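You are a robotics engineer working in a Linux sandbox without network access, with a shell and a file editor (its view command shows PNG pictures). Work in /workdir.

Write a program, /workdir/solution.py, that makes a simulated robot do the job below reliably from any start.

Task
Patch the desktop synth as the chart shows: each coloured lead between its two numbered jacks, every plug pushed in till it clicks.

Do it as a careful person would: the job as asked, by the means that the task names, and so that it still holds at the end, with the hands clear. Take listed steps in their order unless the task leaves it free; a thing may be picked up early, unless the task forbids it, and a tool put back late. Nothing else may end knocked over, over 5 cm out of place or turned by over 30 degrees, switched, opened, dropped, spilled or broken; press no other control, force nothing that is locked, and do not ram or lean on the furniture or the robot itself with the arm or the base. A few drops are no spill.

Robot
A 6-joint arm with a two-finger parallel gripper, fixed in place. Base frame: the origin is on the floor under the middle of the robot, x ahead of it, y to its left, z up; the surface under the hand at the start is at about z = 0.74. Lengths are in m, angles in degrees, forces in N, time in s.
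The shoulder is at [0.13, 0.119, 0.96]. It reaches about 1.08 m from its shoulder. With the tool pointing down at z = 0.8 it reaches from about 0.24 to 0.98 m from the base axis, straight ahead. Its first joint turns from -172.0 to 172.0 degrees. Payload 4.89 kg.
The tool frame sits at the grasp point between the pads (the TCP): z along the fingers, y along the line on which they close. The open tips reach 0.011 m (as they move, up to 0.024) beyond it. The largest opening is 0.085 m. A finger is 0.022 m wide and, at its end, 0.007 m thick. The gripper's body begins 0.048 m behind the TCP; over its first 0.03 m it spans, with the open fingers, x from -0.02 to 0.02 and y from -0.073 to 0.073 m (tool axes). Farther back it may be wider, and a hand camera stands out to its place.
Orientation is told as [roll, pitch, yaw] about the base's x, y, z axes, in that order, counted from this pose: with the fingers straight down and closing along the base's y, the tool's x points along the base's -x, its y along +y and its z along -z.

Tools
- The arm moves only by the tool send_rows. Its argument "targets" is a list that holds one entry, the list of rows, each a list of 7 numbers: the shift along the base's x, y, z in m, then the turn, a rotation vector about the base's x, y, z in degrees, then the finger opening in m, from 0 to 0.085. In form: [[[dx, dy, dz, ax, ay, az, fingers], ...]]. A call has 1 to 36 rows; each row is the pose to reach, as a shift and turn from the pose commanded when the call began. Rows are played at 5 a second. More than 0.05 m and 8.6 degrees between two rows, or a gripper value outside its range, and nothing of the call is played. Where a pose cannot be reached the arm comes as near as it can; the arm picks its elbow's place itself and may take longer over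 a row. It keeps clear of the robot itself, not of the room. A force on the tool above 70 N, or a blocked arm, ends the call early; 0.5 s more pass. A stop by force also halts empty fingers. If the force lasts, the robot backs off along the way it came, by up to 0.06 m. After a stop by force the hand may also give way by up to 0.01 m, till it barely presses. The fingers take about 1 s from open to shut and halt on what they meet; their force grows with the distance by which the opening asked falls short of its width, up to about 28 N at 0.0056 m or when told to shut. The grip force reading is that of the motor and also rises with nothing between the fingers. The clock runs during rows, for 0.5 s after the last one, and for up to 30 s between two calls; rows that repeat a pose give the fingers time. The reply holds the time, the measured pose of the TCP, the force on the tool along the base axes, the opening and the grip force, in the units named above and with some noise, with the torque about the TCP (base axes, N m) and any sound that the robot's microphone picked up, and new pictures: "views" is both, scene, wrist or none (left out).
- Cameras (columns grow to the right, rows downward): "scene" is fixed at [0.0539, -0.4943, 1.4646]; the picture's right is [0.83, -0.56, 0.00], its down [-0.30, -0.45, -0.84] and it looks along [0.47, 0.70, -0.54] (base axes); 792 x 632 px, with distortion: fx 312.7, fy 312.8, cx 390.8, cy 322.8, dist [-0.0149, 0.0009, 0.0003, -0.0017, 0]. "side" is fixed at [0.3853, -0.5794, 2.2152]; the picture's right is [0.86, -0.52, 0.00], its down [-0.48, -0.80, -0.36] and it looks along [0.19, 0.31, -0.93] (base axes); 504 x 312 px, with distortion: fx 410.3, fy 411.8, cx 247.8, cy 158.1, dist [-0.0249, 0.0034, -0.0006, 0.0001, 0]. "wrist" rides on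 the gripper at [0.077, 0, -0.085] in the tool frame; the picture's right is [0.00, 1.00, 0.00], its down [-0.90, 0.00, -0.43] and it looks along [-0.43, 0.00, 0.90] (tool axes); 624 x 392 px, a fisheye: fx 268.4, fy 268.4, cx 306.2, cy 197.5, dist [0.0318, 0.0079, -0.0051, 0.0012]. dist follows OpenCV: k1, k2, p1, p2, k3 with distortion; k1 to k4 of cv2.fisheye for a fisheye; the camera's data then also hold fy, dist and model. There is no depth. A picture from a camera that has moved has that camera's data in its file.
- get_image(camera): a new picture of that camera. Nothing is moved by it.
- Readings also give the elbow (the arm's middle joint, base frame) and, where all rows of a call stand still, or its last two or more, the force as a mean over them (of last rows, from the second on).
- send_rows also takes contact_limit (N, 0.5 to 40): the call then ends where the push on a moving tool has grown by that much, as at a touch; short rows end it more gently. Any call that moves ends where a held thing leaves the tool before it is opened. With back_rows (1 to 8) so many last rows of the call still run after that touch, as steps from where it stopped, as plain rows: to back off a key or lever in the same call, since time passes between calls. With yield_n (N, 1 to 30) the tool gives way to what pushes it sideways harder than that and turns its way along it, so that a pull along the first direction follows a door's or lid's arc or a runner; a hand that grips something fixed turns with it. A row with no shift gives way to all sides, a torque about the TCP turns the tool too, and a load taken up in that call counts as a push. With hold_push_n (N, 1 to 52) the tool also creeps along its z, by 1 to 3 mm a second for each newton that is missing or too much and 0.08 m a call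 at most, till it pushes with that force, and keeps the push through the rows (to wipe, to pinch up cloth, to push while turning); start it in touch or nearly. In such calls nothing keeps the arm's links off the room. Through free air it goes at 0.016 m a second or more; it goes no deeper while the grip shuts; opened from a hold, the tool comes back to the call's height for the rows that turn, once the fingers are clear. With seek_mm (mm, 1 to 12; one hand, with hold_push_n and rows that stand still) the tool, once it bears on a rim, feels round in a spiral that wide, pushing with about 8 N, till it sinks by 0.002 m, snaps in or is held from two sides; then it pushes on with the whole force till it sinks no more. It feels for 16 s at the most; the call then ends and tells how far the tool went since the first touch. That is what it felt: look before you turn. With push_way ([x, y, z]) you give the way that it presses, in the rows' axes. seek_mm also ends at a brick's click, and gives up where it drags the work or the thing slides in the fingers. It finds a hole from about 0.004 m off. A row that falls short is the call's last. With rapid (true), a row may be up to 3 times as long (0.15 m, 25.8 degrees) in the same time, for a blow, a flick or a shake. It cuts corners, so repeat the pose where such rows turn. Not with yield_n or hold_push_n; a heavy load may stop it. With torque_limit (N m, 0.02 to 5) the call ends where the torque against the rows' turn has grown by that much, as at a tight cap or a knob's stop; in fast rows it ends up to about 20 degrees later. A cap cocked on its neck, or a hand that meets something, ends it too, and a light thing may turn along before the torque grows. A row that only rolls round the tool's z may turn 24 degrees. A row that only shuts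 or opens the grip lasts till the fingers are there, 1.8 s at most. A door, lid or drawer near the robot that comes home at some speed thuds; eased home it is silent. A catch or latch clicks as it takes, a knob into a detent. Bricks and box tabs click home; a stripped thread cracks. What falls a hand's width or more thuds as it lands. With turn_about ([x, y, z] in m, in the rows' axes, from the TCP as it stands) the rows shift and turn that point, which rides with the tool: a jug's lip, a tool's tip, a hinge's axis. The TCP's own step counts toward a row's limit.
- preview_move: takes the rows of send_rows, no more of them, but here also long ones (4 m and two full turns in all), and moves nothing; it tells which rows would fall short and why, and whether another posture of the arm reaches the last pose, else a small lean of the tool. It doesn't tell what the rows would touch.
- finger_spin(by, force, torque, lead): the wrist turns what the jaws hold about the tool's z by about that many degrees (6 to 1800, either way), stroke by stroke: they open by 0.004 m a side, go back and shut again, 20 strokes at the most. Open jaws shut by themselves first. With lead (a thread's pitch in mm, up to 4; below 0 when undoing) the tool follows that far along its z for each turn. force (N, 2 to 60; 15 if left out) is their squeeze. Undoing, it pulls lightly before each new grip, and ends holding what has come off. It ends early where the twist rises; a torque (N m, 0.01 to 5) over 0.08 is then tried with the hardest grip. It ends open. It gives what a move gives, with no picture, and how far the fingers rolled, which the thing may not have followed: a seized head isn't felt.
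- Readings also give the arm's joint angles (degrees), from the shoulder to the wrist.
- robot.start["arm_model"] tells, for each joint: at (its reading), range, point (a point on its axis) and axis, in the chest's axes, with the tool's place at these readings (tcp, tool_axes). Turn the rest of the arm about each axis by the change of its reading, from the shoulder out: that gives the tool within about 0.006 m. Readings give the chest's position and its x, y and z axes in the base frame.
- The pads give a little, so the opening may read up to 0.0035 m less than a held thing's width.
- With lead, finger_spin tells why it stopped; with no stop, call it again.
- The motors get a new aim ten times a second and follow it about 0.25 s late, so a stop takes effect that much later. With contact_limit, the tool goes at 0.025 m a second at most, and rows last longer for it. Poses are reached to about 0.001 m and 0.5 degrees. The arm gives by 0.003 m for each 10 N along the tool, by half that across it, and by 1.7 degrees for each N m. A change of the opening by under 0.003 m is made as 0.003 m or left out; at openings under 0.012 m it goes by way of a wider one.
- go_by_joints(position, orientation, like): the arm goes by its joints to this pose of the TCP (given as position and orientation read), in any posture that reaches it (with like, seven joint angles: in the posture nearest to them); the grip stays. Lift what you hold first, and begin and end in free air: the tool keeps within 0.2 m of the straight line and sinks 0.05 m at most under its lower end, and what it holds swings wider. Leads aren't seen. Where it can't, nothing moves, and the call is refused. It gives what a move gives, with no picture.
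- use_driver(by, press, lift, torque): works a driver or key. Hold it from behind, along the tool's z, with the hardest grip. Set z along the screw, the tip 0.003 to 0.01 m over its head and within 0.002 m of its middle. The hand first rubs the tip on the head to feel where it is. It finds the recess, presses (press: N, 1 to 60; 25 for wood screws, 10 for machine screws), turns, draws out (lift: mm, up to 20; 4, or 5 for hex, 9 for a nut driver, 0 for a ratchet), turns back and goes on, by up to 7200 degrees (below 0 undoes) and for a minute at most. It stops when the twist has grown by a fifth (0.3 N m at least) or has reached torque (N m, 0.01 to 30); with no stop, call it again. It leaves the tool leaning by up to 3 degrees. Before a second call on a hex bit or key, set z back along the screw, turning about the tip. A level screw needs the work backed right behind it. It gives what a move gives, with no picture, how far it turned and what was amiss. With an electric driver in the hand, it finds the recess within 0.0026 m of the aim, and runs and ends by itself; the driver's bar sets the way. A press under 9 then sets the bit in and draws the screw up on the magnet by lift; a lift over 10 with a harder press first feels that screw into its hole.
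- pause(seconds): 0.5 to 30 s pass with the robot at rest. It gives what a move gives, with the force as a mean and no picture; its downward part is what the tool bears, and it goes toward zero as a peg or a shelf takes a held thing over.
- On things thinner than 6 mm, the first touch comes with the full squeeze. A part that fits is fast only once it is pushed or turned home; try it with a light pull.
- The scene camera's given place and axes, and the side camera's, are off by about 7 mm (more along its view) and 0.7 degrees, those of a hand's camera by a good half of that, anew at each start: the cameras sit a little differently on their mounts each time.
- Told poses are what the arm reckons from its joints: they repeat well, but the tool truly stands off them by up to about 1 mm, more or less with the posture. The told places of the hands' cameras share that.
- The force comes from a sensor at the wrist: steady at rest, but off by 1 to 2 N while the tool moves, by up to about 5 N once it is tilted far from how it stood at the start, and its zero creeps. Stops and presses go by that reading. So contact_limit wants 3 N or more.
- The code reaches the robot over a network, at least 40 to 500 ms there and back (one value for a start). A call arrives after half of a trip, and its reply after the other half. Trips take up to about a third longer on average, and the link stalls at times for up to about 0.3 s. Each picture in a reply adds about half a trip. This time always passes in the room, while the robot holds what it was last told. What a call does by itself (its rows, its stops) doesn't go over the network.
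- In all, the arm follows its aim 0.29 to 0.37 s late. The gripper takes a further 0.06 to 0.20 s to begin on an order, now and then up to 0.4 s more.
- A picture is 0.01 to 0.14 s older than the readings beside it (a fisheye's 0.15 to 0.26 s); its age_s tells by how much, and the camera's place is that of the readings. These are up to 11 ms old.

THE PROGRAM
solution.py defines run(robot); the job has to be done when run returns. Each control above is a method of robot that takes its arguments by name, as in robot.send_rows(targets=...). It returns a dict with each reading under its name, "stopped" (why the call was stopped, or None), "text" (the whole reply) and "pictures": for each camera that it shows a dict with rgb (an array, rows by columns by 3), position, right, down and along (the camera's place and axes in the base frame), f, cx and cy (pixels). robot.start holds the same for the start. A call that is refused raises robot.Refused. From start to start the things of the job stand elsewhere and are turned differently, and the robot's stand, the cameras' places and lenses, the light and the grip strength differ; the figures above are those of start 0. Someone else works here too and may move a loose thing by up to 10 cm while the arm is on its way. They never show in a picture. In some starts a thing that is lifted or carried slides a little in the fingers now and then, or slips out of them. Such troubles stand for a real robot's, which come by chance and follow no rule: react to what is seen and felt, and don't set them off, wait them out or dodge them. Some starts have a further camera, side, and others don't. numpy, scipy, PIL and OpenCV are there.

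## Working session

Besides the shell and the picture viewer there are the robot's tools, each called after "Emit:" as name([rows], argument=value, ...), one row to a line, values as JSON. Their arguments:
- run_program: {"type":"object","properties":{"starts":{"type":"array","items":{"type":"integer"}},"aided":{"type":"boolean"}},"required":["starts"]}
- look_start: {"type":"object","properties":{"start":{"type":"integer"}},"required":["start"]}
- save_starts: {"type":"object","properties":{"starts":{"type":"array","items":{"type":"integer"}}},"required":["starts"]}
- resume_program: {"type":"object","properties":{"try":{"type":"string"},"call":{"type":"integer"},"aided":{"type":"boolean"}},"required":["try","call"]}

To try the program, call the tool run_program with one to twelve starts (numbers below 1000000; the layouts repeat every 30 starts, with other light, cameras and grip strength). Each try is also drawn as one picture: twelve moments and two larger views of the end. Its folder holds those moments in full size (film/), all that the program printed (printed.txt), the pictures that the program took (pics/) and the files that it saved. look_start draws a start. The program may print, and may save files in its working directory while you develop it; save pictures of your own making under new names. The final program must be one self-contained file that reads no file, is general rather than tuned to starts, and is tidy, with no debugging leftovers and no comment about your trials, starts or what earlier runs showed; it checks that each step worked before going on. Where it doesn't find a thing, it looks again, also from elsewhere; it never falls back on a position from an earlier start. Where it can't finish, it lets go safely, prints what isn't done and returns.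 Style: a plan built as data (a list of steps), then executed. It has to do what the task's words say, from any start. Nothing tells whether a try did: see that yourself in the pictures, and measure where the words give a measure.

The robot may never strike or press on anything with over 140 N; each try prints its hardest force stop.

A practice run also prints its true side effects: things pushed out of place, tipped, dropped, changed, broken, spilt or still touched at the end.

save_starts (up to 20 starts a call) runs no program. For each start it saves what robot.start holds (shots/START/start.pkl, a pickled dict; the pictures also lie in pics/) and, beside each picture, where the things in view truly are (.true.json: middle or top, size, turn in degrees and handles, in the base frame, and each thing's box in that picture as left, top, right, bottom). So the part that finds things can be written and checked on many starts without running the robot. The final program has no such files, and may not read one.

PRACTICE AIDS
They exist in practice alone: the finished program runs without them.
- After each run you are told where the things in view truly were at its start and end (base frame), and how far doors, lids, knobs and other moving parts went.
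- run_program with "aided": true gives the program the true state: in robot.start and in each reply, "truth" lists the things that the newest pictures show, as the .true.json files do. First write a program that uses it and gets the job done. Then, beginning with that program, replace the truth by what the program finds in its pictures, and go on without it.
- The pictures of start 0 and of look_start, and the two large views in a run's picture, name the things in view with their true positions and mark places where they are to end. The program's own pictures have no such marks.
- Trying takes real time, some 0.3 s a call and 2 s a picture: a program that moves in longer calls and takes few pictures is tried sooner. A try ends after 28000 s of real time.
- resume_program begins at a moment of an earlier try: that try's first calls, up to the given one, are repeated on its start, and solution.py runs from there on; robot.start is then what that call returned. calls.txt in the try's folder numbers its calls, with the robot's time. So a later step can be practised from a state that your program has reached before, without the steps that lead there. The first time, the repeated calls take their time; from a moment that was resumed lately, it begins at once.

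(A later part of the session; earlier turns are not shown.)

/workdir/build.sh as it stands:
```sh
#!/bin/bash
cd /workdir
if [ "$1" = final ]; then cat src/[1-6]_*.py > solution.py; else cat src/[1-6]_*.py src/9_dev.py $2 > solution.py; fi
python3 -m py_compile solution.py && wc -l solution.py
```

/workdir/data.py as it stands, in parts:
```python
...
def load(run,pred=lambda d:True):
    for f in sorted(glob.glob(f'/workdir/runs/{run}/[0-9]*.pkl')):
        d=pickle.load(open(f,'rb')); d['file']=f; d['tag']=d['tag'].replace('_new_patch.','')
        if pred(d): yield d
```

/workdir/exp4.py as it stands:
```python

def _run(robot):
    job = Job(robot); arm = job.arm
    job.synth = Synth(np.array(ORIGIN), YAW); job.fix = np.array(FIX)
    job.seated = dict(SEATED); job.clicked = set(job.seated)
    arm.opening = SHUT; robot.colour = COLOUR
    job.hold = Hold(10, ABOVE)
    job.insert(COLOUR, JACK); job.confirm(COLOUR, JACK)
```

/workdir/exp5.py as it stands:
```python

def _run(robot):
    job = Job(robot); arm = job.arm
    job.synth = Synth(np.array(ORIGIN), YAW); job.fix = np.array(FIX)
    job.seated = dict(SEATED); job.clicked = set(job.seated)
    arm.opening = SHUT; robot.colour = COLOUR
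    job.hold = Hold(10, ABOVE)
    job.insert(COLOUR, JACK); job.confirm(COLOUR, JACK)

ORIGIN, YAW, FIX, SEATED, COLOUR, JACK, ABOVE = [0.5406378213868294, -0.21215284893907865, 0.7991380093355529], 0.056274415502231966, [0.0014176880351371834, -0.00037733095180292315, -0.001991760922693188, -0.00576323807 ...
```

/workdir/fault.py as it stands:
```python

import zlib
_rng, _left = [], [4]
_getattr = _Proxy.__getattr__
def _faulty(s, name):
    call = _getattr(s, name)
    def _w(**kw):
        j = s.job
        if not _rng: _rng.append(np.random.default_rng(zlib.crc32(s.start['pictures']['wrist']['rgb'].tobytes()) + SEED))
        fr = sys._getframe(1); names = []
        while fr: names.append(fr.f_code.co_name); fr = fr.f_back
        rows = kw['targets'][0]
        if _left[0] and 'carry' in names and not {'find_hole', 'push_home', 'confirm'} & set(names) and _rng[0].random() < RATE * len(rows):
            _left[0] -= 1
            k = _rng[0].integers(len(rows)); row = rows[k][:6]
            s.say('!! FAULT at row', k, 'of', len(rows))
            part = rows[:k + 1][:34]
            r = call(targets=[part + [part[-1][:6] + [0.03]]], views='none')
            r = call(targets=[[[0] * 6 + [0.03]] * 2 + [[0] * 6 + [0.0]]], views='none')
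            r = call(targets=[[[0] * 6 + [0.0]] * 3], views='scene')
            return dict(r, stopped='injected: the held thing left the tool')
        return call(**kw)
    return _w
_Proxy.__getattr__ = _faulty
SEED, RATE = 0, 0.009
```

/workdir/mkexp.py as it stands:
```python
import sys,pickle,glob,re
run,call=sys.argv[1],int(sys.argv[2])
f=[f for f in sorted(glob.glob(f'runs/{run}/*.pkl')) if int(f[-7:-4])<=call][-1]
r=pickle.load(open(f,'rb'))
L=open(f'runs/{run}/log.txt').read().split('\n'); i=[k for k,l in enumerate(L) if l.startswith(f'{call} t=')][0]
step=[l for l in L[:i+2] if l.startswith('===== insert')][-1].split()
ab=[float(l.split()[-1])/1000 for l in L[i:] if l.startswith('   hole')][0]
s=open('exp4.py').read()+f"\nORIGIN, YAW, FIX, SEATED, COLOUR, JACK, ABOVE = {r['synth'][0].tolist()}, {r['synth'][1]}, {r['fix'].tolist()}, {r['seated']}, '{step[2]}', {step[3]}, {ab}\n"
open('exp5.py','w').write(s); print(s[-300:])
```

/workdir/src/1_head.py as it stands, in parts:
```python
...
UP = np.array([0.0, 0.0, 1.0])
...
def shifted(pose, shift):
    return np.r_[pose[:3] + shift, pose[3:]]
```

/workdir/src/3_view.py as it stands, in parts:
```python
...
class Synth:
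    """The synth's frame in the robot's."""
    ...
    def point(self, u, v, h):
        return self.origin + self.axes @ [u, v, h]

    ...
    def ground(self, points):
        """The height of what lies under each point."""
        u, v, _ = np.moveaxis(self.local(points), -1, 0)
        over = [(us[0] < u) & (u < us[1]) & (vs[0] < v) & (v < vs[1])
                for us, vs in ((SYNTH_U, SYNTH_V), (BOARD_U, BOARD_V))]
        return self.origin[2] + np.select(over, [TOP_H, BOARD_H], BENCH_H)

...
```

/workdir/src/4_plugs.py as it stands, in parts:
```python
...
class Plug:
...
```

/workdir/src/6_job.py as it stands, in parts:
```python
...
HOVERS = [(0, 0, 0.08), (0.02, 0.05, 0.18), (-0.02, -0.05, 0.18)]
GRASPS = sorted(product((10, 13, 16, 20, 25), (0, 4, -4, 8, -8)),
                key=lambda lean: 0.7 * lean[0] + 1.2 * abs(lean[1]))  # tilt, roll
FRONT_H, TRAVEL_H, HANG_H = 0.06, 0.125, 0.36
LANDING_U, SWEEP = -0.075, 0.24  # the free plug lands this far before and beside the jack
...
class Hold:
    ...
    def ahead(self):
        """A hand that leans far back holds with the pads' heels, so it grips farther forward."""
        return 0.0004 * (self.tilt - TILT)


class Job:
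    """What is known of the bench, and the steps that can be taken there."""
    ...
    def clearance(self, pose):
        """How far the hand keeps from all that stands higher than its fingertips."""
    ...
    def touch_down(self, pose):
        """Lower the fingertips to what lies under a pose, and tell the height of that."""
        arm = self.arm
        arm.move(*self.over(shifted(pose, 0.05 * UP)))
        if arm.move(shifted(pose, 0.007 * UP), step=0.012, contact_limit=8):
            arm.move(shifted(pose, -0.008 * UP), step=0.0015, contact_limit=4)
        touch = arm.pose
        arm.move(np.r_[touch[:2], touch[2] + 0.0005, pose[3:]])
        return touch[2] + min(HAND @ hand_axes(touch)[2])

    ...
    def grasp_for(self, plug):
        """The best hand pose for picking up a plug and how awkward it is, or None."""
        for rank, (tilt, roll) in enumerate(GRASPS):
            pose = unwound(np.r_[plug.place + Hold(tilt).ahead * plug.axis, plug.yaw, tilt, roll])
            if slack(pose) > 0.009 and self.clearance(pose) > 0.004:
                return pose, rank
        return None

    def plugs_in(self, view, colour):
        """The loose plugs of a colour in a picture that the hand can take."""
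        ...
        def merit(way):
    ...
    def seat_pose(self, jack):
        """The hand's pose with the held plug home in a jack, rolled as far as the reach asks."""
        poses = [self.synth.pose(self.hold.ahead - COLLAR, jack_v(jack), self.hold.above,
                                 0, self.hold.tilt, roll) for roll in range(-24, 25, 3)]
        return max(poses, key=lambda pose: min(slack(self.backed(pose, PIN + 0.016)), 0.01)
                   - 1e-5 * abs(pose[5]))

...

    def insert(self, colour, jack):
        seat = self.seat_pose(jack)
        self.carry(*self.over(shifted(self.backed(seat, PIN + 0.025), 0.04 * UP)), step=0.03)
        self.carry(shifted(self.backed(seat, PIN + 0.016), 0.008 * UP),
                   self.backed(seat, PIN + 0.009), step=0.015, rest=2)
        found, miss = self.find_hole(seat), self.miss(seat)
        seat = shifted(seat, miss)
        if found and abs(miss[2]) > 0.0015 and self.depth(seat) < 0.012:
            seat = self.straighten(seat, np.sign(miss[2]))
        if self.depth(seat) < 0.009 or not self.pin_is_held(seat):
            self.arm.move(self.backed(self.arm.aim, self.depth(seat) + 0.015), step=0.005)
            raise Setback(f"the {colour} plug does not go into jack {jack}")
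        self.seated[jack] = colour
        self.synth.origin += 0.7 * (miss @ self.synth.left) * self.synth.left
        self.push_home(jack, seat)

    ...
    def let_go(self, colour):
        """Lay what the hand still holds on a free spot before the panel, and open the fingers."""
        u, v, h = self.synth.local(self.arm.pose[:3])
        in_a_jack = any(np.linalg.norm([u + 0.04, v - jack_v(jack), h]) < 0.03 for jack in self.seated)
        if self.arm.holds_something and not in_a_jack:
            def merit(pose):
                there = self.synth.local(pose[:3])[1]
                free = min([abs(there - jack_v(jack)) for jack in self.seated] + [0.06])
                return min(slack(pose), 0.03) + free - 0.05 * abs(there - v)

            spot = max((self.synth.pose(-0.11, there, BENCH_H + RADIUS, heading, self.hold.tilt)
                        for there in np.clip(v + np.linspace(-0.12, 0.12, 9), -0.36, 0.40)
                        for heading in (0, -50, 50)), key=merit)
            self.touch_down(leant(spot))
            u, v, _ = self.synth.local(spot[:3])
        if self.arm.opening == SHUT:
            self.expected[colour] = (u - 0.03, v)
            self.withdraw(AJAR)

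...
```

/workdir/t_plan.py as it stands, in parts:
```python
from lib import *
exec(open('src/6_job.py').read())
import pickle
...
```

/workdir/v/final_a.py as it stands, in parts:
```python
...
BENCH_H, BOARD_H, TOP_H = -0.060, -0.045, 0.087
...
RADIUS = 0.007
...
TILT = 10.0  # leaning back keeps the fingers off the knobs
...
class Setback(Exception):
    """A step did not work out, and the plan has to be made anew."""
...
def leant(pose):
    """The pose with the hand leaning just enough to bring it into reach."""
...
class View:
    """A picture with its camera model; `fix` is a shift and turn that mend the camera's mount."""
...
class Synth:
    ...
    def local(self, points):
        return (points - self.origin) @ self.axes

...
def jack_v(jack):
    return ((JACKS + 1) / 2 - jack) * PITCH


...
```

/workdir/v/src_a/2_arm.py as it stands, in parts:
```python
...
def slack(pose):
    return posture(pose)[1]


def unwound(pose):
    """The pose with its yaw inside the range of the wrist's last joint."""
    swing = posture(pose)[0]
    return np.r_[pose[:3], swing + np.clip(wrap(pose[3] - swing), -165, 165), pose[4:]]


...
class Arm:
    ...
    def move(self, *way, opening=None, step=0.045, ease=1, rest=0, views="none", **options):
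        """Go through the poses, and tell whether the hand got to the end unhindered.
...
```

Emit:
resume_program(try="021_start72", call=166, aided=true)

```text
start 72: the program ran to its end; ended at 402 s after 15 calls; force stops 0; side effects: none; picture: runs/025_start72/film.png
truly, at the start (base frame, m): red synth lead middle [0.578, 0.143, 0.758]; red synth plug middle [0.681, 0.163, 0.762], turned -90.0 degrees; red synth plug middle [0.681, 0.123, 0.762], turned -90.0 degrees; yellow synth lead middle [0.578, 0.063, 0.758]; yellow synth plug middle [0.681, 0.083, 0.762], turned -90.0 degrees; yellow synth plug middle [0.68, 0.043, 0.762], turned -90.0 degrees; blue synth lead middle [0.577, -0.016, 0.758]; blue synth plug middle [0.68, 0.003, 0.762], turned -90.0 degrees; blue synth plug middle [0.68, -0.037, 0.762], turned -90.0 degrees; green synth lead middle [0.574, -0.589, 0.758]; green synth plug middle [0.678, -0.569, 0.762], turned -90.0 degrees; green synth plug middle [0.677, -0.609, 0.762], turned -90.0 degrees; white synth lead middle [0.573, -0.671, 0.758]; white synth plug middle [0.677, -0.651, 0.762], turned -90.0 degrees; white synth plug middle [0.677, -0.691, 0.762], turned -90.0 degrees; desktop synth middle [0.46, -0.304, 0.821], turned -90.0 degrees
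truly, at the end (base frame, m): red synth lead middle [0.333, -0.153, 0.78]; red synth plug middle [0.42, -0.168, 0.8], turned -90.0 degrees; red synth plug middle [0.42, -0.1, 0.8], turned -90.0 degrees; yellow synth lead middle [0.324, -0.237, 0.771]; yellow synth plug middle [0.42, -0.202, 0.8], turned -90.0 degrees; yellow synth plug middle [0.419, -0.27, 0.8], turned -90.0 degrees; blue synth lead middle [0.323, -0.286, 0.775]; blue synth plug middle [0.419, -0.236, 0.8], turned -90.0 degrees; blue synth plug middle [0.419, -0.338, 0.8], turned -90.0 degrees; green synth lead middle [0.303, -0.431, 0.757]; green synth plug middle [0.419, -0.372, 0.8], turned -91.0 degrees; green synth plug middle [0.329, -0.573, 0.746], turned -154.0 degrees; white synth lead middle [0.573, -0.671, 0.758]; white synth plug middle [0.677, -0.651, 0.762], turned -91.0 degrees; white synth plug middle [0.677, -0.691, 0.762], turned -90.0 degrees; desktop synth middle [0.46, -0.304, 0.821], turned -90.0 degrees
truly, parts that move: kitchen scale tare button slides from 0 (shut) to 2 (open) mm: -0 at the start, -0 to -0 on the way, -0 at the end; heated propagator lamp switch turns from 0 (shut) to 48 (open) degrees: -0 at the start, -0 to -0 on the way, -0 at the end
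```

```bash
cd /workdir && ./lg 025_start72 0 40 170; python3 mkexp.py 022_start34 119 >/dev/null && ./build.sh dev exp5.py
```

```text
===== insert green 9
1 _run.insert [-77.1 -68. 40. ] 0.1 10.0 0.2 F [-0.1 0.9 1.1] w 0.0129 green off [0.4 0.8 2.8] yaw -1 rise 3 
2 _run.insert [-61. -67.4 -0.1] 0.1 10.0 0.2 F [-0.7 0.4 1. ] w 0.0129 green off [1.3 0.3 2.9] yaw -1 rise 3 
3 _run.insert.find_hole.probe.nudge cont [-51.9 -67.7 -0.1] 0.1 10.0 0.2 F [-1.7 1. 0.9] w 0.0129 STOP green off [1.2 -0.3 2.9] yaw -1 rise 3 
4 _run.insert.find_hole.probe [-56.7 -68. -4.3] -0.4 9.7 -0.2 F [-0.4 0.2 1.4] w 0.0129 green off [1. 0.3 3.1] yaw -1 rise 3 
5 _run.insert.find_hole.probe.nudge cont [-41.9 -67.9 -4.3] -0.3 9.4 -0.4 F [0.3 0.6 1.2] w 0.0129 STOP green off [1.2 0.2 3.1] yaw -1 rise 3 
 hole [-0. -0.1 -4.7] above 0.0
6 _run.insert.straighten cont [-43.4 -67.8 -2.4] -0.2 7.5 -0.2 F [-0.2 0.6 -0.1] w 0.0129 green off [0.7 -0.2 2.9] yaw -0 rise 1 
7 _run.insert.straighten.nudge cont [-40.7 -68. -2.7] -0.1 7.4 -0.1 F [-4.6 0.5 2.1] w 0.0129 green off [0.9 -0. 3.2] yaw -0 rise 1 
8 _run.insert.pin_is_held cont [-41.1 -67.2 -2.6] -0.4 7.4 -0.2 F [-0.5 -2.8 0.6] w 0.0129 green off [1.3 -0.7 3.1] yaw -0 rise 1 
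9 _run.insert.pin_is_held cont [-40.9 -68.3 -2.9] 0.4 7.5 0.2 F [-1.9 4.6 1.8] w 0.0129 green off [1.2 0. 3.4] yaw -0 rise 1 
10 _run.insert.pin_is_held [-41. -68. -2.9] 0.1 7.5 0.0 F [-0.8 1.5 1.2] w 0.0129 green off [1.3 0.1 3.4] yaw -1 rise 1 
11 _run.insert.push_home cont [-22.1 -67.9 -2.3] -0.1 7.0 0.0 F [-12.5 1.3 2.3] w 0.0129 HEARD snap green off [1.4 0.2 3.2] yaw -0 rise 0 
12 _run.insert.push_home [-22.1 -68. -2.5] -0.1 7.3 -0.1 F [-1.3 0.8 0.9] w 0.0129 green off [1.4 0.2 3. ] yaw -0 rise 1 
13 _run.insert.push_home.withdraw.grip [-22.1 -68. -2.5] -0.1 7.3 -0.1 F [-0.9 1. 1.3] w 0.0215 green off [1.4 0.2 3. ] yaw -0 rise 1 
14 _run.insert.push_home.withdraw [-26.6 -68.2 27. ] -0.1 7.3 -0.1 F [-0.8 0.6 0. ] w 0.0215 
===== confirm green 9
15 _run.confirm.inspect [16.8 -68. 124.9] -0.2 0.3 -0.1 F [0.1 0.3 1. ] w 0.0215 PIC
 gap 9 0.0 0.94 aside -0.3 True TRUE [([-2, -68, 1], -1, 1)]
END 7 t 401.5 cpu 1
1245 solution.py
```

Emit:
resume_program(try="022_start34", call=119, aided=true)

```text
start 34: the program ran to its end; ended at 476 s after 29 calls; force stops 0; side effects: none; picture: runs/026_start34/film.png
truly, at the start (base frame, m): red synth lead middle [0.695, 0.235, 0.758]; red synth plug middle [0.798, 0.255, 0.762], turned -90.0 degrees; red synth plug middle [0.798, 0.215, 0.762], turned -90.0 degrees; yellow synth lead middle [0.695, 0.155, 0.758]; yellow synth plug middle [0.798, 0.175, 0.762], turned -90.0 degrees; yellow synth plug middle [0.798, 0.135, 0.762], turned -90.0 degrees; blue synth lead middle [0.694, 0.076, 0.758]; blue synth plug middle [0.798, 0.095, 0.762], turned -90.0 degrees; blue synth plug middle [0.798, 0.055, 0.762], turned -90.0 degrees; green synth lead middle [0.694, -0.497, 0.758]; green synth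 plug middle [0.798, -0.477, 0.762], turned -90.0 degrees; green synth plug middle [0.798, -0.517, 0.762], turned -90.0 degrees; white synth lead middle [0.695, -0.579, 0.758]; white synth plug middle [0.798, -0.559, 0.762], turned -90.0 degrees; white synth plug middle [0.798, -0.599, 0.762], turned -90.0 degrees; kitchen scale tare button middle [0.644, 0.495, 0.899], slid to -0.0 (shut 0.0, open 0.002)
truly, at the end (base frame, m): red synth lead middle [0.414, -0.049, 0.761]; red synth plug middle [0.437, 0.077, 0.747], turned -30.0 degrees; red synth plug middle [0.538, -0.077, 0.8], turned -90.0 degrees; yellow synth lead middle [0.695, 0.155, 0.758]; yellow synth plug middle [0.798, 0.175, 0.762], turned -90.0 degrees; yellow synth plug middle [0.798, 0.135, 0.762], turned -90.0 degrees; blue synth lead middle [0.694, 0.076, 0.758]; blue synth plug middle [0.798, 0.095, 0.762], turned -90.0 degrees; blue synth plug middle [0.798, 0.055, 0.762], turned -90.0 degrees; green synth lead middle [0.694, -0.497, 0.758]; green synth plug middle [0.798, -0.477, 0.762], turned -90.0 degrees; green synth plug middle [0.798, -0.517, 0.762], turned -90.0 degrees; white synth lead middle [0.695, -0.579, 0.758]; white synth plug middle [0.798, -0.559, 0.762], turned -90.0 degrees; white synth plug middle [0.798, -0.599, 0.762], turned -90.0 degrees; desktop synth middle [0.579, -0.213, 0.821], turned -90.0 degrees
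truly, parts that move: kitchen scale tare button slides from 0 (shut) to 2 (open) mm: -0 at the start, -0 to -0 on the way, -0 at the end
```

```bash
cd /workdir && ./lg 026_start34 0 40 170
```

```text
===== insert red 3
1 _run.insert [-77.4 135.8 40.3] -0.1 10.0 -0.2 F [0.4 -0.3 -0.6] w 0.0127 red off [-1. 0.1 1.9] yaw 1 rise -4 
2 _run.insert [-61.8 136.2 -0.3] -0.1 9.9 -0.2 F [0.6 -0.1 -0. ] w 0.0127 red off [-0.7 -0.4 1.5] yaw 1 rise -4 
3 _run.insert.find_hole.probe.nudge cont [-50.3 135.8 -0.1] -0.1 10.0 -0.1 F [-0.2 -0.2 -0.6] w 0.0127 STOP red off [-1.1 -0.2 2.3] yaw 2 rise -4 
4 _run.insert.find_hole.probe [-56.7 136.2 -3.9] -0.0 9.8 0.3 F [0.5 -0. -0.1] w 0.0127 red off [-0.7 -0.7 2.1] yaw 2 rise -4 
5 _run.insert.find_hole.probe.nudge cont [-50.3 136. -4. ] -0.1 9.7 0.3 F [-1. -0.8 -0.8] w 0.0127 STOP red off [-1.1 -0.5 1.5] yaw 2 rise -5 
6 _run.insert.find_hole.probe [-56.8 136.4 -8.2] 0.5 10.0 -0.2 F [0.7 -0. -0.3] w 0.0127 red off [-0.6 -0.8 1.4] yaw 1 rise -4 
7 _run.insert.find_hole.probe.nudge cont [-50.4 136.2 -8.3] -0.0 10.4 0.1 F [-1.1 -0.9 -0.6] w 0.0127 STOP red off [-1.1 -0.4 1.5] yaw 1 rise -4 
8 _run.insert.find_hole.probe [-56.8 136. 4.5] 0.0 10.1 -0.1 F [0.1 0.1 -0.5] w 0.0127 red off [-0.7 -0.4 1.7] yaw 2 rise -4 
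9 _run.insert.find_hole.probe.nudge cont [-41.7 135.8 2.9] -0.2 9.4 -0.3 F [-0.9 -0.8 -0.8] w 0.0127 STOP red off [-0.7 -1.3 1.6] yaw 2 rise -5 
 hole [0. -0.4 2.4] above 0.1
10 _run.insert.straighten cont [-42.8 135.7 0.6] -0.1 12.5 0.1 F [0.4 -0.1 0. ] w 0.0127 red off [-0.7 -0.9 1.9] yaw 1 rise -2 
11 _run.insert.straighten.nudge cont [-40.6 135.8 0.5] -0.2 12.4 0.1 F [-3.5 -0.2 0.9] w 0.0127 red off [-0.9 -1. 2. ] yaw 1 rise -2 
12 _run.insert.pin_is_held cont [-40.3 136.1 0.4] -0.7 12.4 -0.2 F [-0.4 -5.1 -0.7] w 0.0127 red off [-1.2 0.1 2.1] yaw 1 rise -2 
13 _run.insert.pin_is_held cont [-40.8 135.1 0.5] 0.2 12.5 0.3 F [0.3 3.2 0. ] w 0.0127 red off [-0.7 -0.2 2. ] yaw 1 rise -2 
14 _run.insert.pin_is_held [-40.8 135.2 0.5] -0.0 12.5 0.1 F [0.4 1. -0.5] w 0.0127 red off [-0.7 -0.4 2. ] yaw 1 rise -2 
15 _run.insert.push_home cont [-31.3 136. -0.4] -0.1 12.5 0.2 F [2.5 1.3 -0.8] w 0.0127 STOP red off [-1.2 0.4 1.6] yaw 0 rise -1 
16 _run.insert.push_home [-31.7 136. -0.4] -0.1 12.4 0.2 F [2.7 1.2 -0.7] w 0.0127 red off [-0.8 -0.6 1.6] yaw 0 rise -1 
17 _run.insert.push_home.withdraw.grip [-32.5 135.6 0.6] -0.1 12.4 0.2 F [0.9 0.2 -0.2] w 0.0216 red off [0. -0.2 0.2] yaw 0 rise 0 
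18 _run.insert.push_home.withdraw [-39.4 135.8 29.2] -0.1 12.4 0.2 F [0.3 0.3 -0.5] w 0.0216 
===== confirm red 3
19 _run.confirm.inspect [15.9 136.6 124.5] -0.1 0.1 -0.3 F [0.8 0.1 -0.2] w 0.0216 PIC
 gap 3 12.4 0.93 aside -0.3 True TRUE [([-14, 135, 1], 0, 0)]
20 _run.confirm.inspect [17.3 195.5 125.3] 0.4 -0.1 0.1 F [0.7 0.3 -0.1] w 0.0216 PIC
 gap 3 12.3 0.91 aside -0.8 True TRUE [([-14, 135, 1], 0, 0)]
21 _run.confirm.regrip [-42.7 136.3 40.3] 0.0 9.9 -0.1 F [1. -0.4 -0.4] w 0.0216 
22 _run.confirm.regrip cont [-35.8 136.1 -0.1] 0.0 9.9 -0.1 F [0.5 -0.6 -0.1] w 0.0216 red off [3.3 -0.7 1. ] yaw -0 rise 0 
23 _run.confirm.regrip.grip [-35.8 136.1 -0.1] 0.0 9.9 -0.1 F [0.2 0.2 -0.1] w 0.0127 red off [3.3 0.3 1. ] yaw -0 rise 0 
24 _run.confirm [-35.8 135.9 -0. ] 0.2 9.9 0.0 F [-1.2 2.2 0.3] w 0.0127 red off [3.3 0.6 0.9] yaw -0 rise 0 
25 _run.confirm.push_home cont [-23.8 135.9 -0.3] 0.1 9.7 0.3 F [-14.9 0.7 2.6] w 0.0127 HEARD snap red off [2.3 -0.5 1.1] yaw -0 rise 0 
26 _run.confirm.push_home [-23.8 135.9 -0.5] 0.2 10.1 0.2 F [-0.3 0.2 0. ] w 0.0127 red off [2.3 -0.5 1.4] yaw -0 rise 0 
27 _run.confirm.push_home.withdraw.grip [-23.8 135.9 -0.5] 0.2 10.1 0.2 F [0.1 -0.1 -0.3] w 0.0216 red off [2.3 -0.5 1.4] yaw -0 rise 0 
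28 _run.confirm.push_home.withdraw [-29.4 135.9 29.3] 0.1 10.1 0.2 F [0.6 -0.1 -0.5] w 0.0216 
29 _run.confirm.inspect [17.1 135.8 125.4] 0.0 0.1 -0.1 F [0.4 -0.1 0.3] w 0.0216 PIC
 gap 3 0.5 0.91 aside -0.1 True TRUE [([-3, 135, 1], 0, 0)]
END 1 t 475.3 cpu 1
```

```bash
cd /workdir && ./build.sh final >/dev/null && cat > t_cover.py <<'E'
import numpy as np, solution as S
from itertools import product
class R: start={'pictures':{},'width':0.08,'orientation':[0,0,0],'position':np.array([.5,0,1.1]),'joint angles':[0]*7}
rng=np.random.default_rng(0)
def ok(job,plug,tilts,rolls,rev=0):
    for tilt,roll in product(tilts,rolls):
        pose=S.unwound(np.r_[plug.place+0.0004*max(tilt-10,0)*plug.axis,plug.yaw+rev,tilt,roll])
        if S.slack(pose)>0.009 and job.clearance(pose)>0.004: return True
    return False
for o in ([0.42,-0.304],[0.449,-0.206],[0.58,-0.149],[0.546,-0.2]):
    job=S.Job(R); job.synth=sy=S.Synth([*o,0.8],0); job.seated={1:'a',3:'a',4:'b',6:'b'}
    for name,us,vs in (('front',(-0.17,-0.03),(-0.35,0.42)),('left',(-0.03,0.28),(0.26,0.47)),('right',(-0.03,0.28),(-0.42,-0.26))):
        c=np.zeros(5)
        for k in range(250):
            p=sy.point(rng.uniform(*us),rng.uniform(*vs),0); p[2]=sy.ground(p)+S.RADIUS
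            plug=S.Plug(p,rng.uniform(-180,180))
            tip=p+0.052*plug.axis
            if sy.ground(tip)>0.8 or sy.ground(p-0.03*plug.axis)>0.8: continue
            a=ok(job,plug,(10,13,16,20,25),(0,4,-4,8,-8))
            b=a or ok(job,plug,(0,-10,-20,-30),(0,4,-4,8,-8))
            d=b or ok(job,plug,(10,0,-10,-20,-30,20,30),(0,15,-15))
            e=a or ok(job,plug,(10,13,16,20,25),(0,4,-4,8,-8),180)
            c+=[1,a,b,d,e]
        print(o,name,(c[1:]/c[0]).round(2))
E
python3 t_cover.py
```

```text
[0.42, -0.304] front [0.52 0.75 0.78 0.75]
[0.42, -0.304] left [0.69 0.93 0.96 0.93]
[0.42, -0.304] right [0.71 0.92 0.93 0.92]
[0.449, -0.206] front [0.59 0.76 0.78 0.76]
[0.449, -0.206] left [0.68 0.9  0.97 0.92]
[0.449, -0.206] right [0.78 0.96 0.96 0.96]
[0.58, -0.149] front [0.68 0.77 0.79 0.78]
[0.58, -0.149] left [0.71 0.96 0.98 0.96]
[0.58, -0.149] right [0.66 0.91 0.92 0.91]
[0.546, -0.2] front [0.68 0.78 0.79 0.78]
[0.546, -0.2] left [0.65 0.92 0.96 0.94]
[0.546, -0.2] right [0.73 0.92 0.93 0.91]
```

```bash
cd /workdir && python3 - <<'E'
p='src/6_job.py'; s=open(p).read()
old=s[s.index("GRASPS = sorted("):s.index("FRONT_H, TRAVEL_H")]
new='''GRASPS = sorted(product((10, 13, 16, 20, 25, 0, -10, -20, -30), (0, 4, -4, 8, -8)),  # tilt, roll
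                key=lambda lean: (lean[0] < TILT, 0.7 * abs(lean[0]) + 1.2 * abs(lean[1])))
'''
s=s.replace(old,new)
s=s.replace("return 0.0004 * (self.tilt - TILT)","return 0.0004 * max(self.tilt - TILT, 0)")
old="""    def insert(self, colour, jack):
        seat = self.seat_pose(jack)
"""
new="""    def insert(self, colour, jack):
        if self.hold.tilt < TILT:
            raise Setback(f"the {colour} plug lay awkwardly and has to be put down and taken anew")
        seat = self.seat_pose(jack)
"""
assert old in s; s=s.replace(old,new)
old=s[s.index("            def merit(pose):\n                there"):s.index("            self.touch_down(leant(spot))")]
new='''            def merit(spot):
                there = self.synth.local(spot[:3])[1]
                free = min([abs(there - jack_v(jack)) for jack in self.seated] + [0.06])
                room = min(min(slack(pose), self.clearance(pose), 0.02)
                           for pose in (spot, np.r_[spot[:4], TILT, 0]))
                return 5 * room + free - 0.05 * abs(there - v)

            spot = max((self.synth.pose(-0.11, there, BENCH_H + RADIUS, heading, self.hold.tilt)
                        for there in np.clip(v + np.linspace(-0.12, 0.12, 9), -0.36, 0.40)
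                        for heading in (0, -50, 50, -80, 80)), key=merit)
'''
s=s.replace(old,new)
open(p,'w').write(s)
E
./build.sh final; cp v/final_a.py old_a.py; cat > t_fp.py <<'E'
import numpy as np, solution as S, glob, pickle, sys
class R: start={'pictures':{},'width':0.08,'orientation':[0,0,0],'position':np.array([.5,0,1.1]),'joint angles':[0]*7}
n=0
for f in sorted(glob.glob('runs/021_*/*.pkl')+glob.glob('runs/018_*/*.pkl')):
    r=pickle.load(open(f,'rb'))
    if 'search' not in r['tag']: continue
    job=S.Job(R); job.synth=sy=S.Synth(*r['synth']); job.seated=r['seated']
    v=S.View(r['pictures']['wrist'],r['fix']); n+=1
    true=[np.array(t['centre']) for t in r['truth'] if t['name']==r['colour']+' synth plug']
    for p in job.plugs_in(v,r['colour']):
        ok=any(np.linalg.norm(t-p.place-0.019*p.axis)<0.012 for t in true); g=job.grasp_for(p)
        if not ok or g[0][4]<10: print(f,r['colour'],(sy.local(p.place)*1000).round(),round(p.yaw-sy.yaw),round(p.match,2),'true' if ok else 'FALSE',g[0][4:])
print(n)
E
python3 t_fp.py
```

```text
1154 solution.py
121
```

```bash
cd /workdir && ./lg 022_start40 400 478 250 | grep -v "take_stock\|^ gap\|^ synth\|let_go" | cut -c1-250 | head -70
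```

```text
400 confirm.inspect [17. 68.6 124.3] -0.1 0.1 0.0 F [0. 0.4 -0.3] w 0.0219 PIC
===== pick blue
401 pick.search [-70.2 -121.8 124.5] -0.1 0.1 0.0 F [-0.8 -0.3 0.4] w 0.0281 PIC
 seen ['[-87 -155 -53] -71 m0.95', '[-8 99 -38] 3 m0.91', '[-9 99 -38] 3 m0.90', '[-137 -42 -53] 125 m0.61', '[-143 -16 -53] -102 m0.61'] TRUE [([-3, 68, 0], 0, 1), ([-84, -172, -45], -69, 7)]
402 pick.look_closer [-87.4 -155.1 27. ] -70.2 9.9 0.1 F [0.1 0.4 0.3] w 0.0281 PIC
 seen ['[-86 -158 -53] -72 m0.95', '[-118 -68 -53] 113 m0.65'] TRUE [([-3, 68, 0], 0, 1), ([-84, -172, -45], -69, 7)]
 take [-86 -158 -53] -72 m0.95 [10. 0.]
403 pick.touch_down [-85.8 -158.7 -3.3] -71.7 10.0 -0.3 F [0. 0.7 1.1] w 0.0281 
404 pick.touch_down cont [-86.3 -158.6 -40.8] -71.6 9.9 -0.3 F [-0.5 1.6 2.2] w 0.0281 STOP blue off [-22. 1.8 -10.5] yaw -7 rise 5 
405 pick.touch_down [-86.4 -158.6 -40.7] -71.7 10.0 -0.3 F [-0.6 1. 0.9] w 0.0281 blue off [-22. 1.8 -10.6] yaw -6 rise 5 
406 pick.touch_down [-81.2 -156.8 -2.6] -71.7 10.0 0.2 F [-0.9 1.2 0.4] w 0.0281 
407 pick.touch_down cont [-80.8 -156.6 -40.4] -71.7 9.9 0.2 F [0. 1.2 2.1] w 0.0275 STOP blue off [-21.8 -4.2 -10.9] yaw -6 rise 5 
408 pick.touch_down [-80.9 -156.6 -40.4] -71.2 10.1 -0.2 F [0.3 1.2 1. ] w 0.0281 blue off [-21.8 -3.9 -10.9] yaw -7 rise 5 
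409 pick.touch_down [-91. -159.5 -3.3] -71.2 10.1 -0.2 F [0. 0.9 0.6] w 0.0281 
410 pick.touch_down cont [-91.3 -160.3 -44.3] -71.2 10.2 -0.4 F [-1.1 0.2 5.3] w 0.0281 blue off [-21.9 7.2 -7.3] yaw -7 rise 6 
411 pick.touch_down cont [-91.3 -160.6 -44.6] -71.1 10.2 -0.6 F [-0.6 0.5 1.5] w 0.0281 STOP blue off [-23.3 7.2 -6.7] yaw -6 rise 5 
412 pick.touch_down [-91.1 -159.4 -44.3] -71.7 9.8 0.4 F [-0.2 0.9 0.1] w 0.0281 blue off [-23.1 7.2 -6.9] yaw -6 rise 5 
413 pick.touch_down [-85.8 -157. -3.2] -71.7 9.8 0.4 F [-0.6 0.8 0.4] w 0.0281 
414 pick.touch_down cont [-86. -157.5 -40.8] -71.7 9.8 0.3 F [-0.5 1.4 0.9] w 0.0281 STOP blue off [-22.9 1.6 -10.8] yaw -6 rise 6 
415 pick.touch_down [-85.9 -157.5 -40.6] -71.7 9.8 0.4 F [-0.7 1.2 0.7] w 0.0281 blue off [-22.9 1.6 -11. ] yaw -6 rise 6 
!! SETBACK something is in the way of the blue plug
===== pick blue
421 pick.search [-46.6 -157.9 125.2] -0.0 -0.0 0.0 F [-0.9 0.2 -0.2] w 0.0281 PIC
 seen ['[-91 -135 -53] -78 m0.96', '[-91 -136 -53] -78 m0.96', '[-1 104 -38] -0 m0.89', '[-140 -26 -53] 130 m0.62', '[-140 -26 -53] 129 m0.62'] TRUE [([-3, 67, 0], -1, 0), ([-89, -154, -50], -78, 7)]
422 pick.look_closer [-90.7 -136.1 27.5] -78.0 10.0 0.1 F [0.3 0.6 0. ] w 0.0281 PIC
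 seen ['[-90 -137 -53] -79 m0.95', '[-123 -46 -53] 121 m0.64'] TRUE [([-3, 67, 0], -1, 0), ([-89, -154, -50], -78, 7)]
 take [-90 -137 -53] -79 m0.95 [10. 0.]
423 pick.touch_down [-89.8 -136.9 -3.2] -79.0 10.0 0.1 F [-0.4 0.6 -0.2] w 0.0281 
424 pick.touch_down cont [-89.7 -137.1 -43.1] -79.0 10.0 0.1 F [-1. 1.2 1. ] w 0.0281 STOP blue off [-2.8 -2.8 -8.8] yaw 1 rise 7 
425 pick.touch_down [-89.6 -137.3 -43. ] -79.0 10.0 0.1 F [-0.9 0.9 0.7] w 0.0281 blue off [-3. -2.8 -8.9] yaw 1 rise 7 
426 pick.touch_down [-85.1 -136.2 -3.3] -79.0 10.1 0.1 F [-0.4 1.1 0.1] w 0.0281 
427 pick.touch_down cont [-84.7 -135.8 -44.6] -79.0 10.0 0.1 F [-0.7 1.4 0.7] w 0.0281 STOP blue off [-3.7 -8.7 -8. ] yaw 1 rise 6 
428 pick.touch_down [-84.7 -135.9 -44.6] -79.0 10.0 0.1 F [-0.7 1.3 0.7] w 0.0281 blue off [-3.8 -8.7 -8. ] yaw 1 rise 6 
429 pick.touch_down [-94.9 -137.7 -2.6] -79.0 10.3 -0.3 F [0. 0.8 0.2] w 0.0281 
430 pick.touch_down cont [-94.8 -137.5 -42.5] -79.0 10.2 -0.4 F [0.4 1. 2.2] w 0.0275 STOP blue off [-3.2 2.2 -9.4] yaw 2 rise 7 
431 pick.touch_down [-94.9 -137.6 -42.3] -79.0 9.9 0.0 F [0. 0.9 1.2] w 0.0275 blue off [-3.3 2.7 -9.6] yaw 2 rise 7 
432 pick.touch_down [-89.8 -136.9 -3.4] -78.9 10.0 0.0 F [-0.2 0.5 -0.1] w 0.0281 
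433 pick.touch_down cont [-89.4 -137.5 -43.4] -78.9 10.0 0.0 F [-0.1 1.2 1.7] w 0.0275 STOP blue off [-4.2 -3.1 -8.5] yaw 2 rise 7 
434 pick.touch_down [-89.4 -137.5 -43.4] -78.9 10.0 0.0 F [-0.1 1.2 1.4] w 0.0275 blue off [-4.2 -3.1 -8.5] yaw 2 rise 7 
435 pick.grip [-90.1 -137.8 -40.4] -78.9 10.0 0.0 F [-1.4 2. 5.7] w 0.0 blue off [-4.1 0.6 -12.2] yaw -1 rise 3 
436 pick.withdraw.grip [-90.2 -137.8 -40.2] -78.9 9.9 0.0 F [-0.5 1.2 -0.1] w 0.0281 blue off [-5.9 0.5 -12.1] yaw 1 rise 5 
437 pick.withdraw [-90.5 -132.6 -13.3] -78.9 10.0 0.0 F [0.2 1.2 -0.2] w 0.0281 
!! SETBACK the fingers missed the blue plug
===== pick blue
443 pick.search [-49.6 -137. 124.7] 0.0 0.1 0.0 F [-1. -0.3 -0. ] w 0.0281 PIC
 seen ['[-89 -132 -53] -78 m0.95', '[-2 101 -38] -0 m0.90', '[-129 46 -53] -147 m0.61', '[-128 46 -53] -147 m0.61', '[-140 -24 -53] 132 m0.60'] TRUE [([-3, 68, 0], 0, 0), ([-86, -150, -51], -77, 5)]
444 pick.look_closer [-89. -131.7 27. ] -78.5 9.9 0.0 F [-0.1 0.3 0.3] w 0.0281 PIC
 seen ['[-88 -133 -53] -79 m0.95', '[-122 -41 -53] 125 m0.64'] TRUE [([-3, 68, 0], 0, 0), ([-86, -150, -51], -77, 5)]
 take [-88 -133 -53] -79 m0.95 [10. 0.]
445 pick.touch_down [-88. -132.6 -3.4] -79.0 9.9 0.0 F [-0.2 1.5 0.7] w 0.0281 
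446 pick.touch_down cont [-87.4 -133.1 -44.4] -79.0 10.1 -0.2 F [-1.3 1.7 7.3] w 0.0281 blue off [-1.7 -2.4 -8.2] yaw 2 rise 6 
447 pick.touch_down cont [-87.5 -132.9 -44.4] -79.0 10.2 -0.3 F [0.2 1.5 1.8] w 0.0281 STOP blue off [-1.5 -2.3 -6.9] yaw 2 rise 5 
448 pick.touch_down [-87.3 -132.8 -44. ] -79.0 9.7 0.5 F [-0.3 1.4 1. ] w 0.0281 blue off [-1.4 -2.4 -7.2] yaw 2 rise 5 
449 pick.touch_down [-82.8 -131.8 -2.7] -79.0 9.7 0.5 F [-0.3 1.1 -0.5] w 0.0281 
450 pick.touch_down cont [-82.6 -132.5 -45.9] -79.0 9.7 0.5 F [-0.4 1.8 0.3] w 0.0281 blue off [-2. -7.1 -5.3] yaw 2 rise 5 
451 pick.touch_down cont [-82.8 -132.4 -47. ] -79.0 9.7 0.5 F [-0.6 1.3 0.4] w 0.0281 STOP blue off [-1.9 -6.9 -4.2] yaw 2 rise 5 
452 pick.touch_down [-82.7 -132.6 -45.7] -79.5 10.0 0.0 F [-0.7 1.3 0.1] w 0.0281 blue off [-2.1 -7. -5.6] yaw 2 rise 5 
453 pick.touch_down [-92.3 -133.9 -3.5] -79.5 10.1 0.0 F [-0.4 1.6 -0.4] w 0.0281 
454 pick.touch_down cont [-92.1 -133.4 -43.4] -79.5 10.0 -0.1 F [0. 1.6 2.9] w 0.0281 STOP blue off [-1.2 2.3 -7.9] yaw 2 rise 5 
455 pick.touch_down [-92.9 -134.2 -42.9] -79.0 10.0 -0.1 F [-0.3 1.7 2. ] w 0.0281 blue off [-1.8 3.3 -8.4] yaw 2 rise 5 
456 pick.touch_down [-87.7 -133.5 -2.5] -79.0 10.1 0.0 F [-0.4 1.5 0.1] w 0.0281 
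457 pick.touch_down cont [-87.8 -133.2 -44.7] -79.0 10.0 -0.1 F [0. 1.3 0.4] w 0.0281 STOP in row 4: the force on the tool passed its limit at blue off [-1.8 -1.9 -6.6] yaw 2 rise 5 
458 pick.touch_down [-87.8 -133.2 -44.5] -79.0 10.0 -0.1 F [-0.2 1.3 0.2] w 0.0281 blue off [-1.8 -1.9 -6.8] yaw 2 rise 5 
459 pick.grip [-87.8 -133.7 -40. ] -79.0 10.0 0.0 F [-0.9 1.5 5.1] w 0.0 STOP in row 2: the held thing left the tool; the commande blue off [-1.7 2.1 -11.9] yaw -1 rise 4 
460 pick.withdraw.grip [-87.8 -133.8 -40. ] -79.0 10.0 0.0 F [-1. 1. 0.9] w 0.0281 blue off [-2.5 1. -13.6] yaw 6 rise 0 
461 pick.withdraw [-88.7 -128.5 -10.9] -79.0 10.0 0.0 F [-0.8 1.5 -0.5] w 0.0281 
!! SETBACK the fingers missed the blue plug
===== pick blue
467 pick.search [-47.5 -133.2 124.7] 0.0 0.1 0.1 F [-0.8 -0.2 -0.2] w 0.0281 PIC
 seen ['[-87 -132 -53] -74 m0.96', '[-2 101 -38] -0 m0.90', '[-144 27 -53] 74 m0.61', '[-144 27 -53] 75 m0.60'] TRUE [([-3, 68, 0], 0, 0), ([-82, -149, -54], -73, 0)]
```

```bash
cd /workdir && python3 - <<'E'
p='src/6_job.py'; s=open(p).read()
old="if arm.move(shifted(pose, 0.007 * UP), step=0.012, contact_limit=8):"
new="if arm.move(shifted(pose, 2.3 * RADIUS * UP), step=0.012, contact_limit=8):"
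assert old in s; s=s.replace(old,"if arm.move(shifted(pose, 0.016 * UP), step=0.012, contact_limit=8):")
open(p,'w').write(s)
E
sed -i "s/{'find_hole', 'push_home', 'confirm'}/{'find_hole', 'push_home', 'confirm', 'straighten', 'pin_is_held'}/" fault.py; ./build.sh dev fault.py
```

```text
1264 solution.py
```

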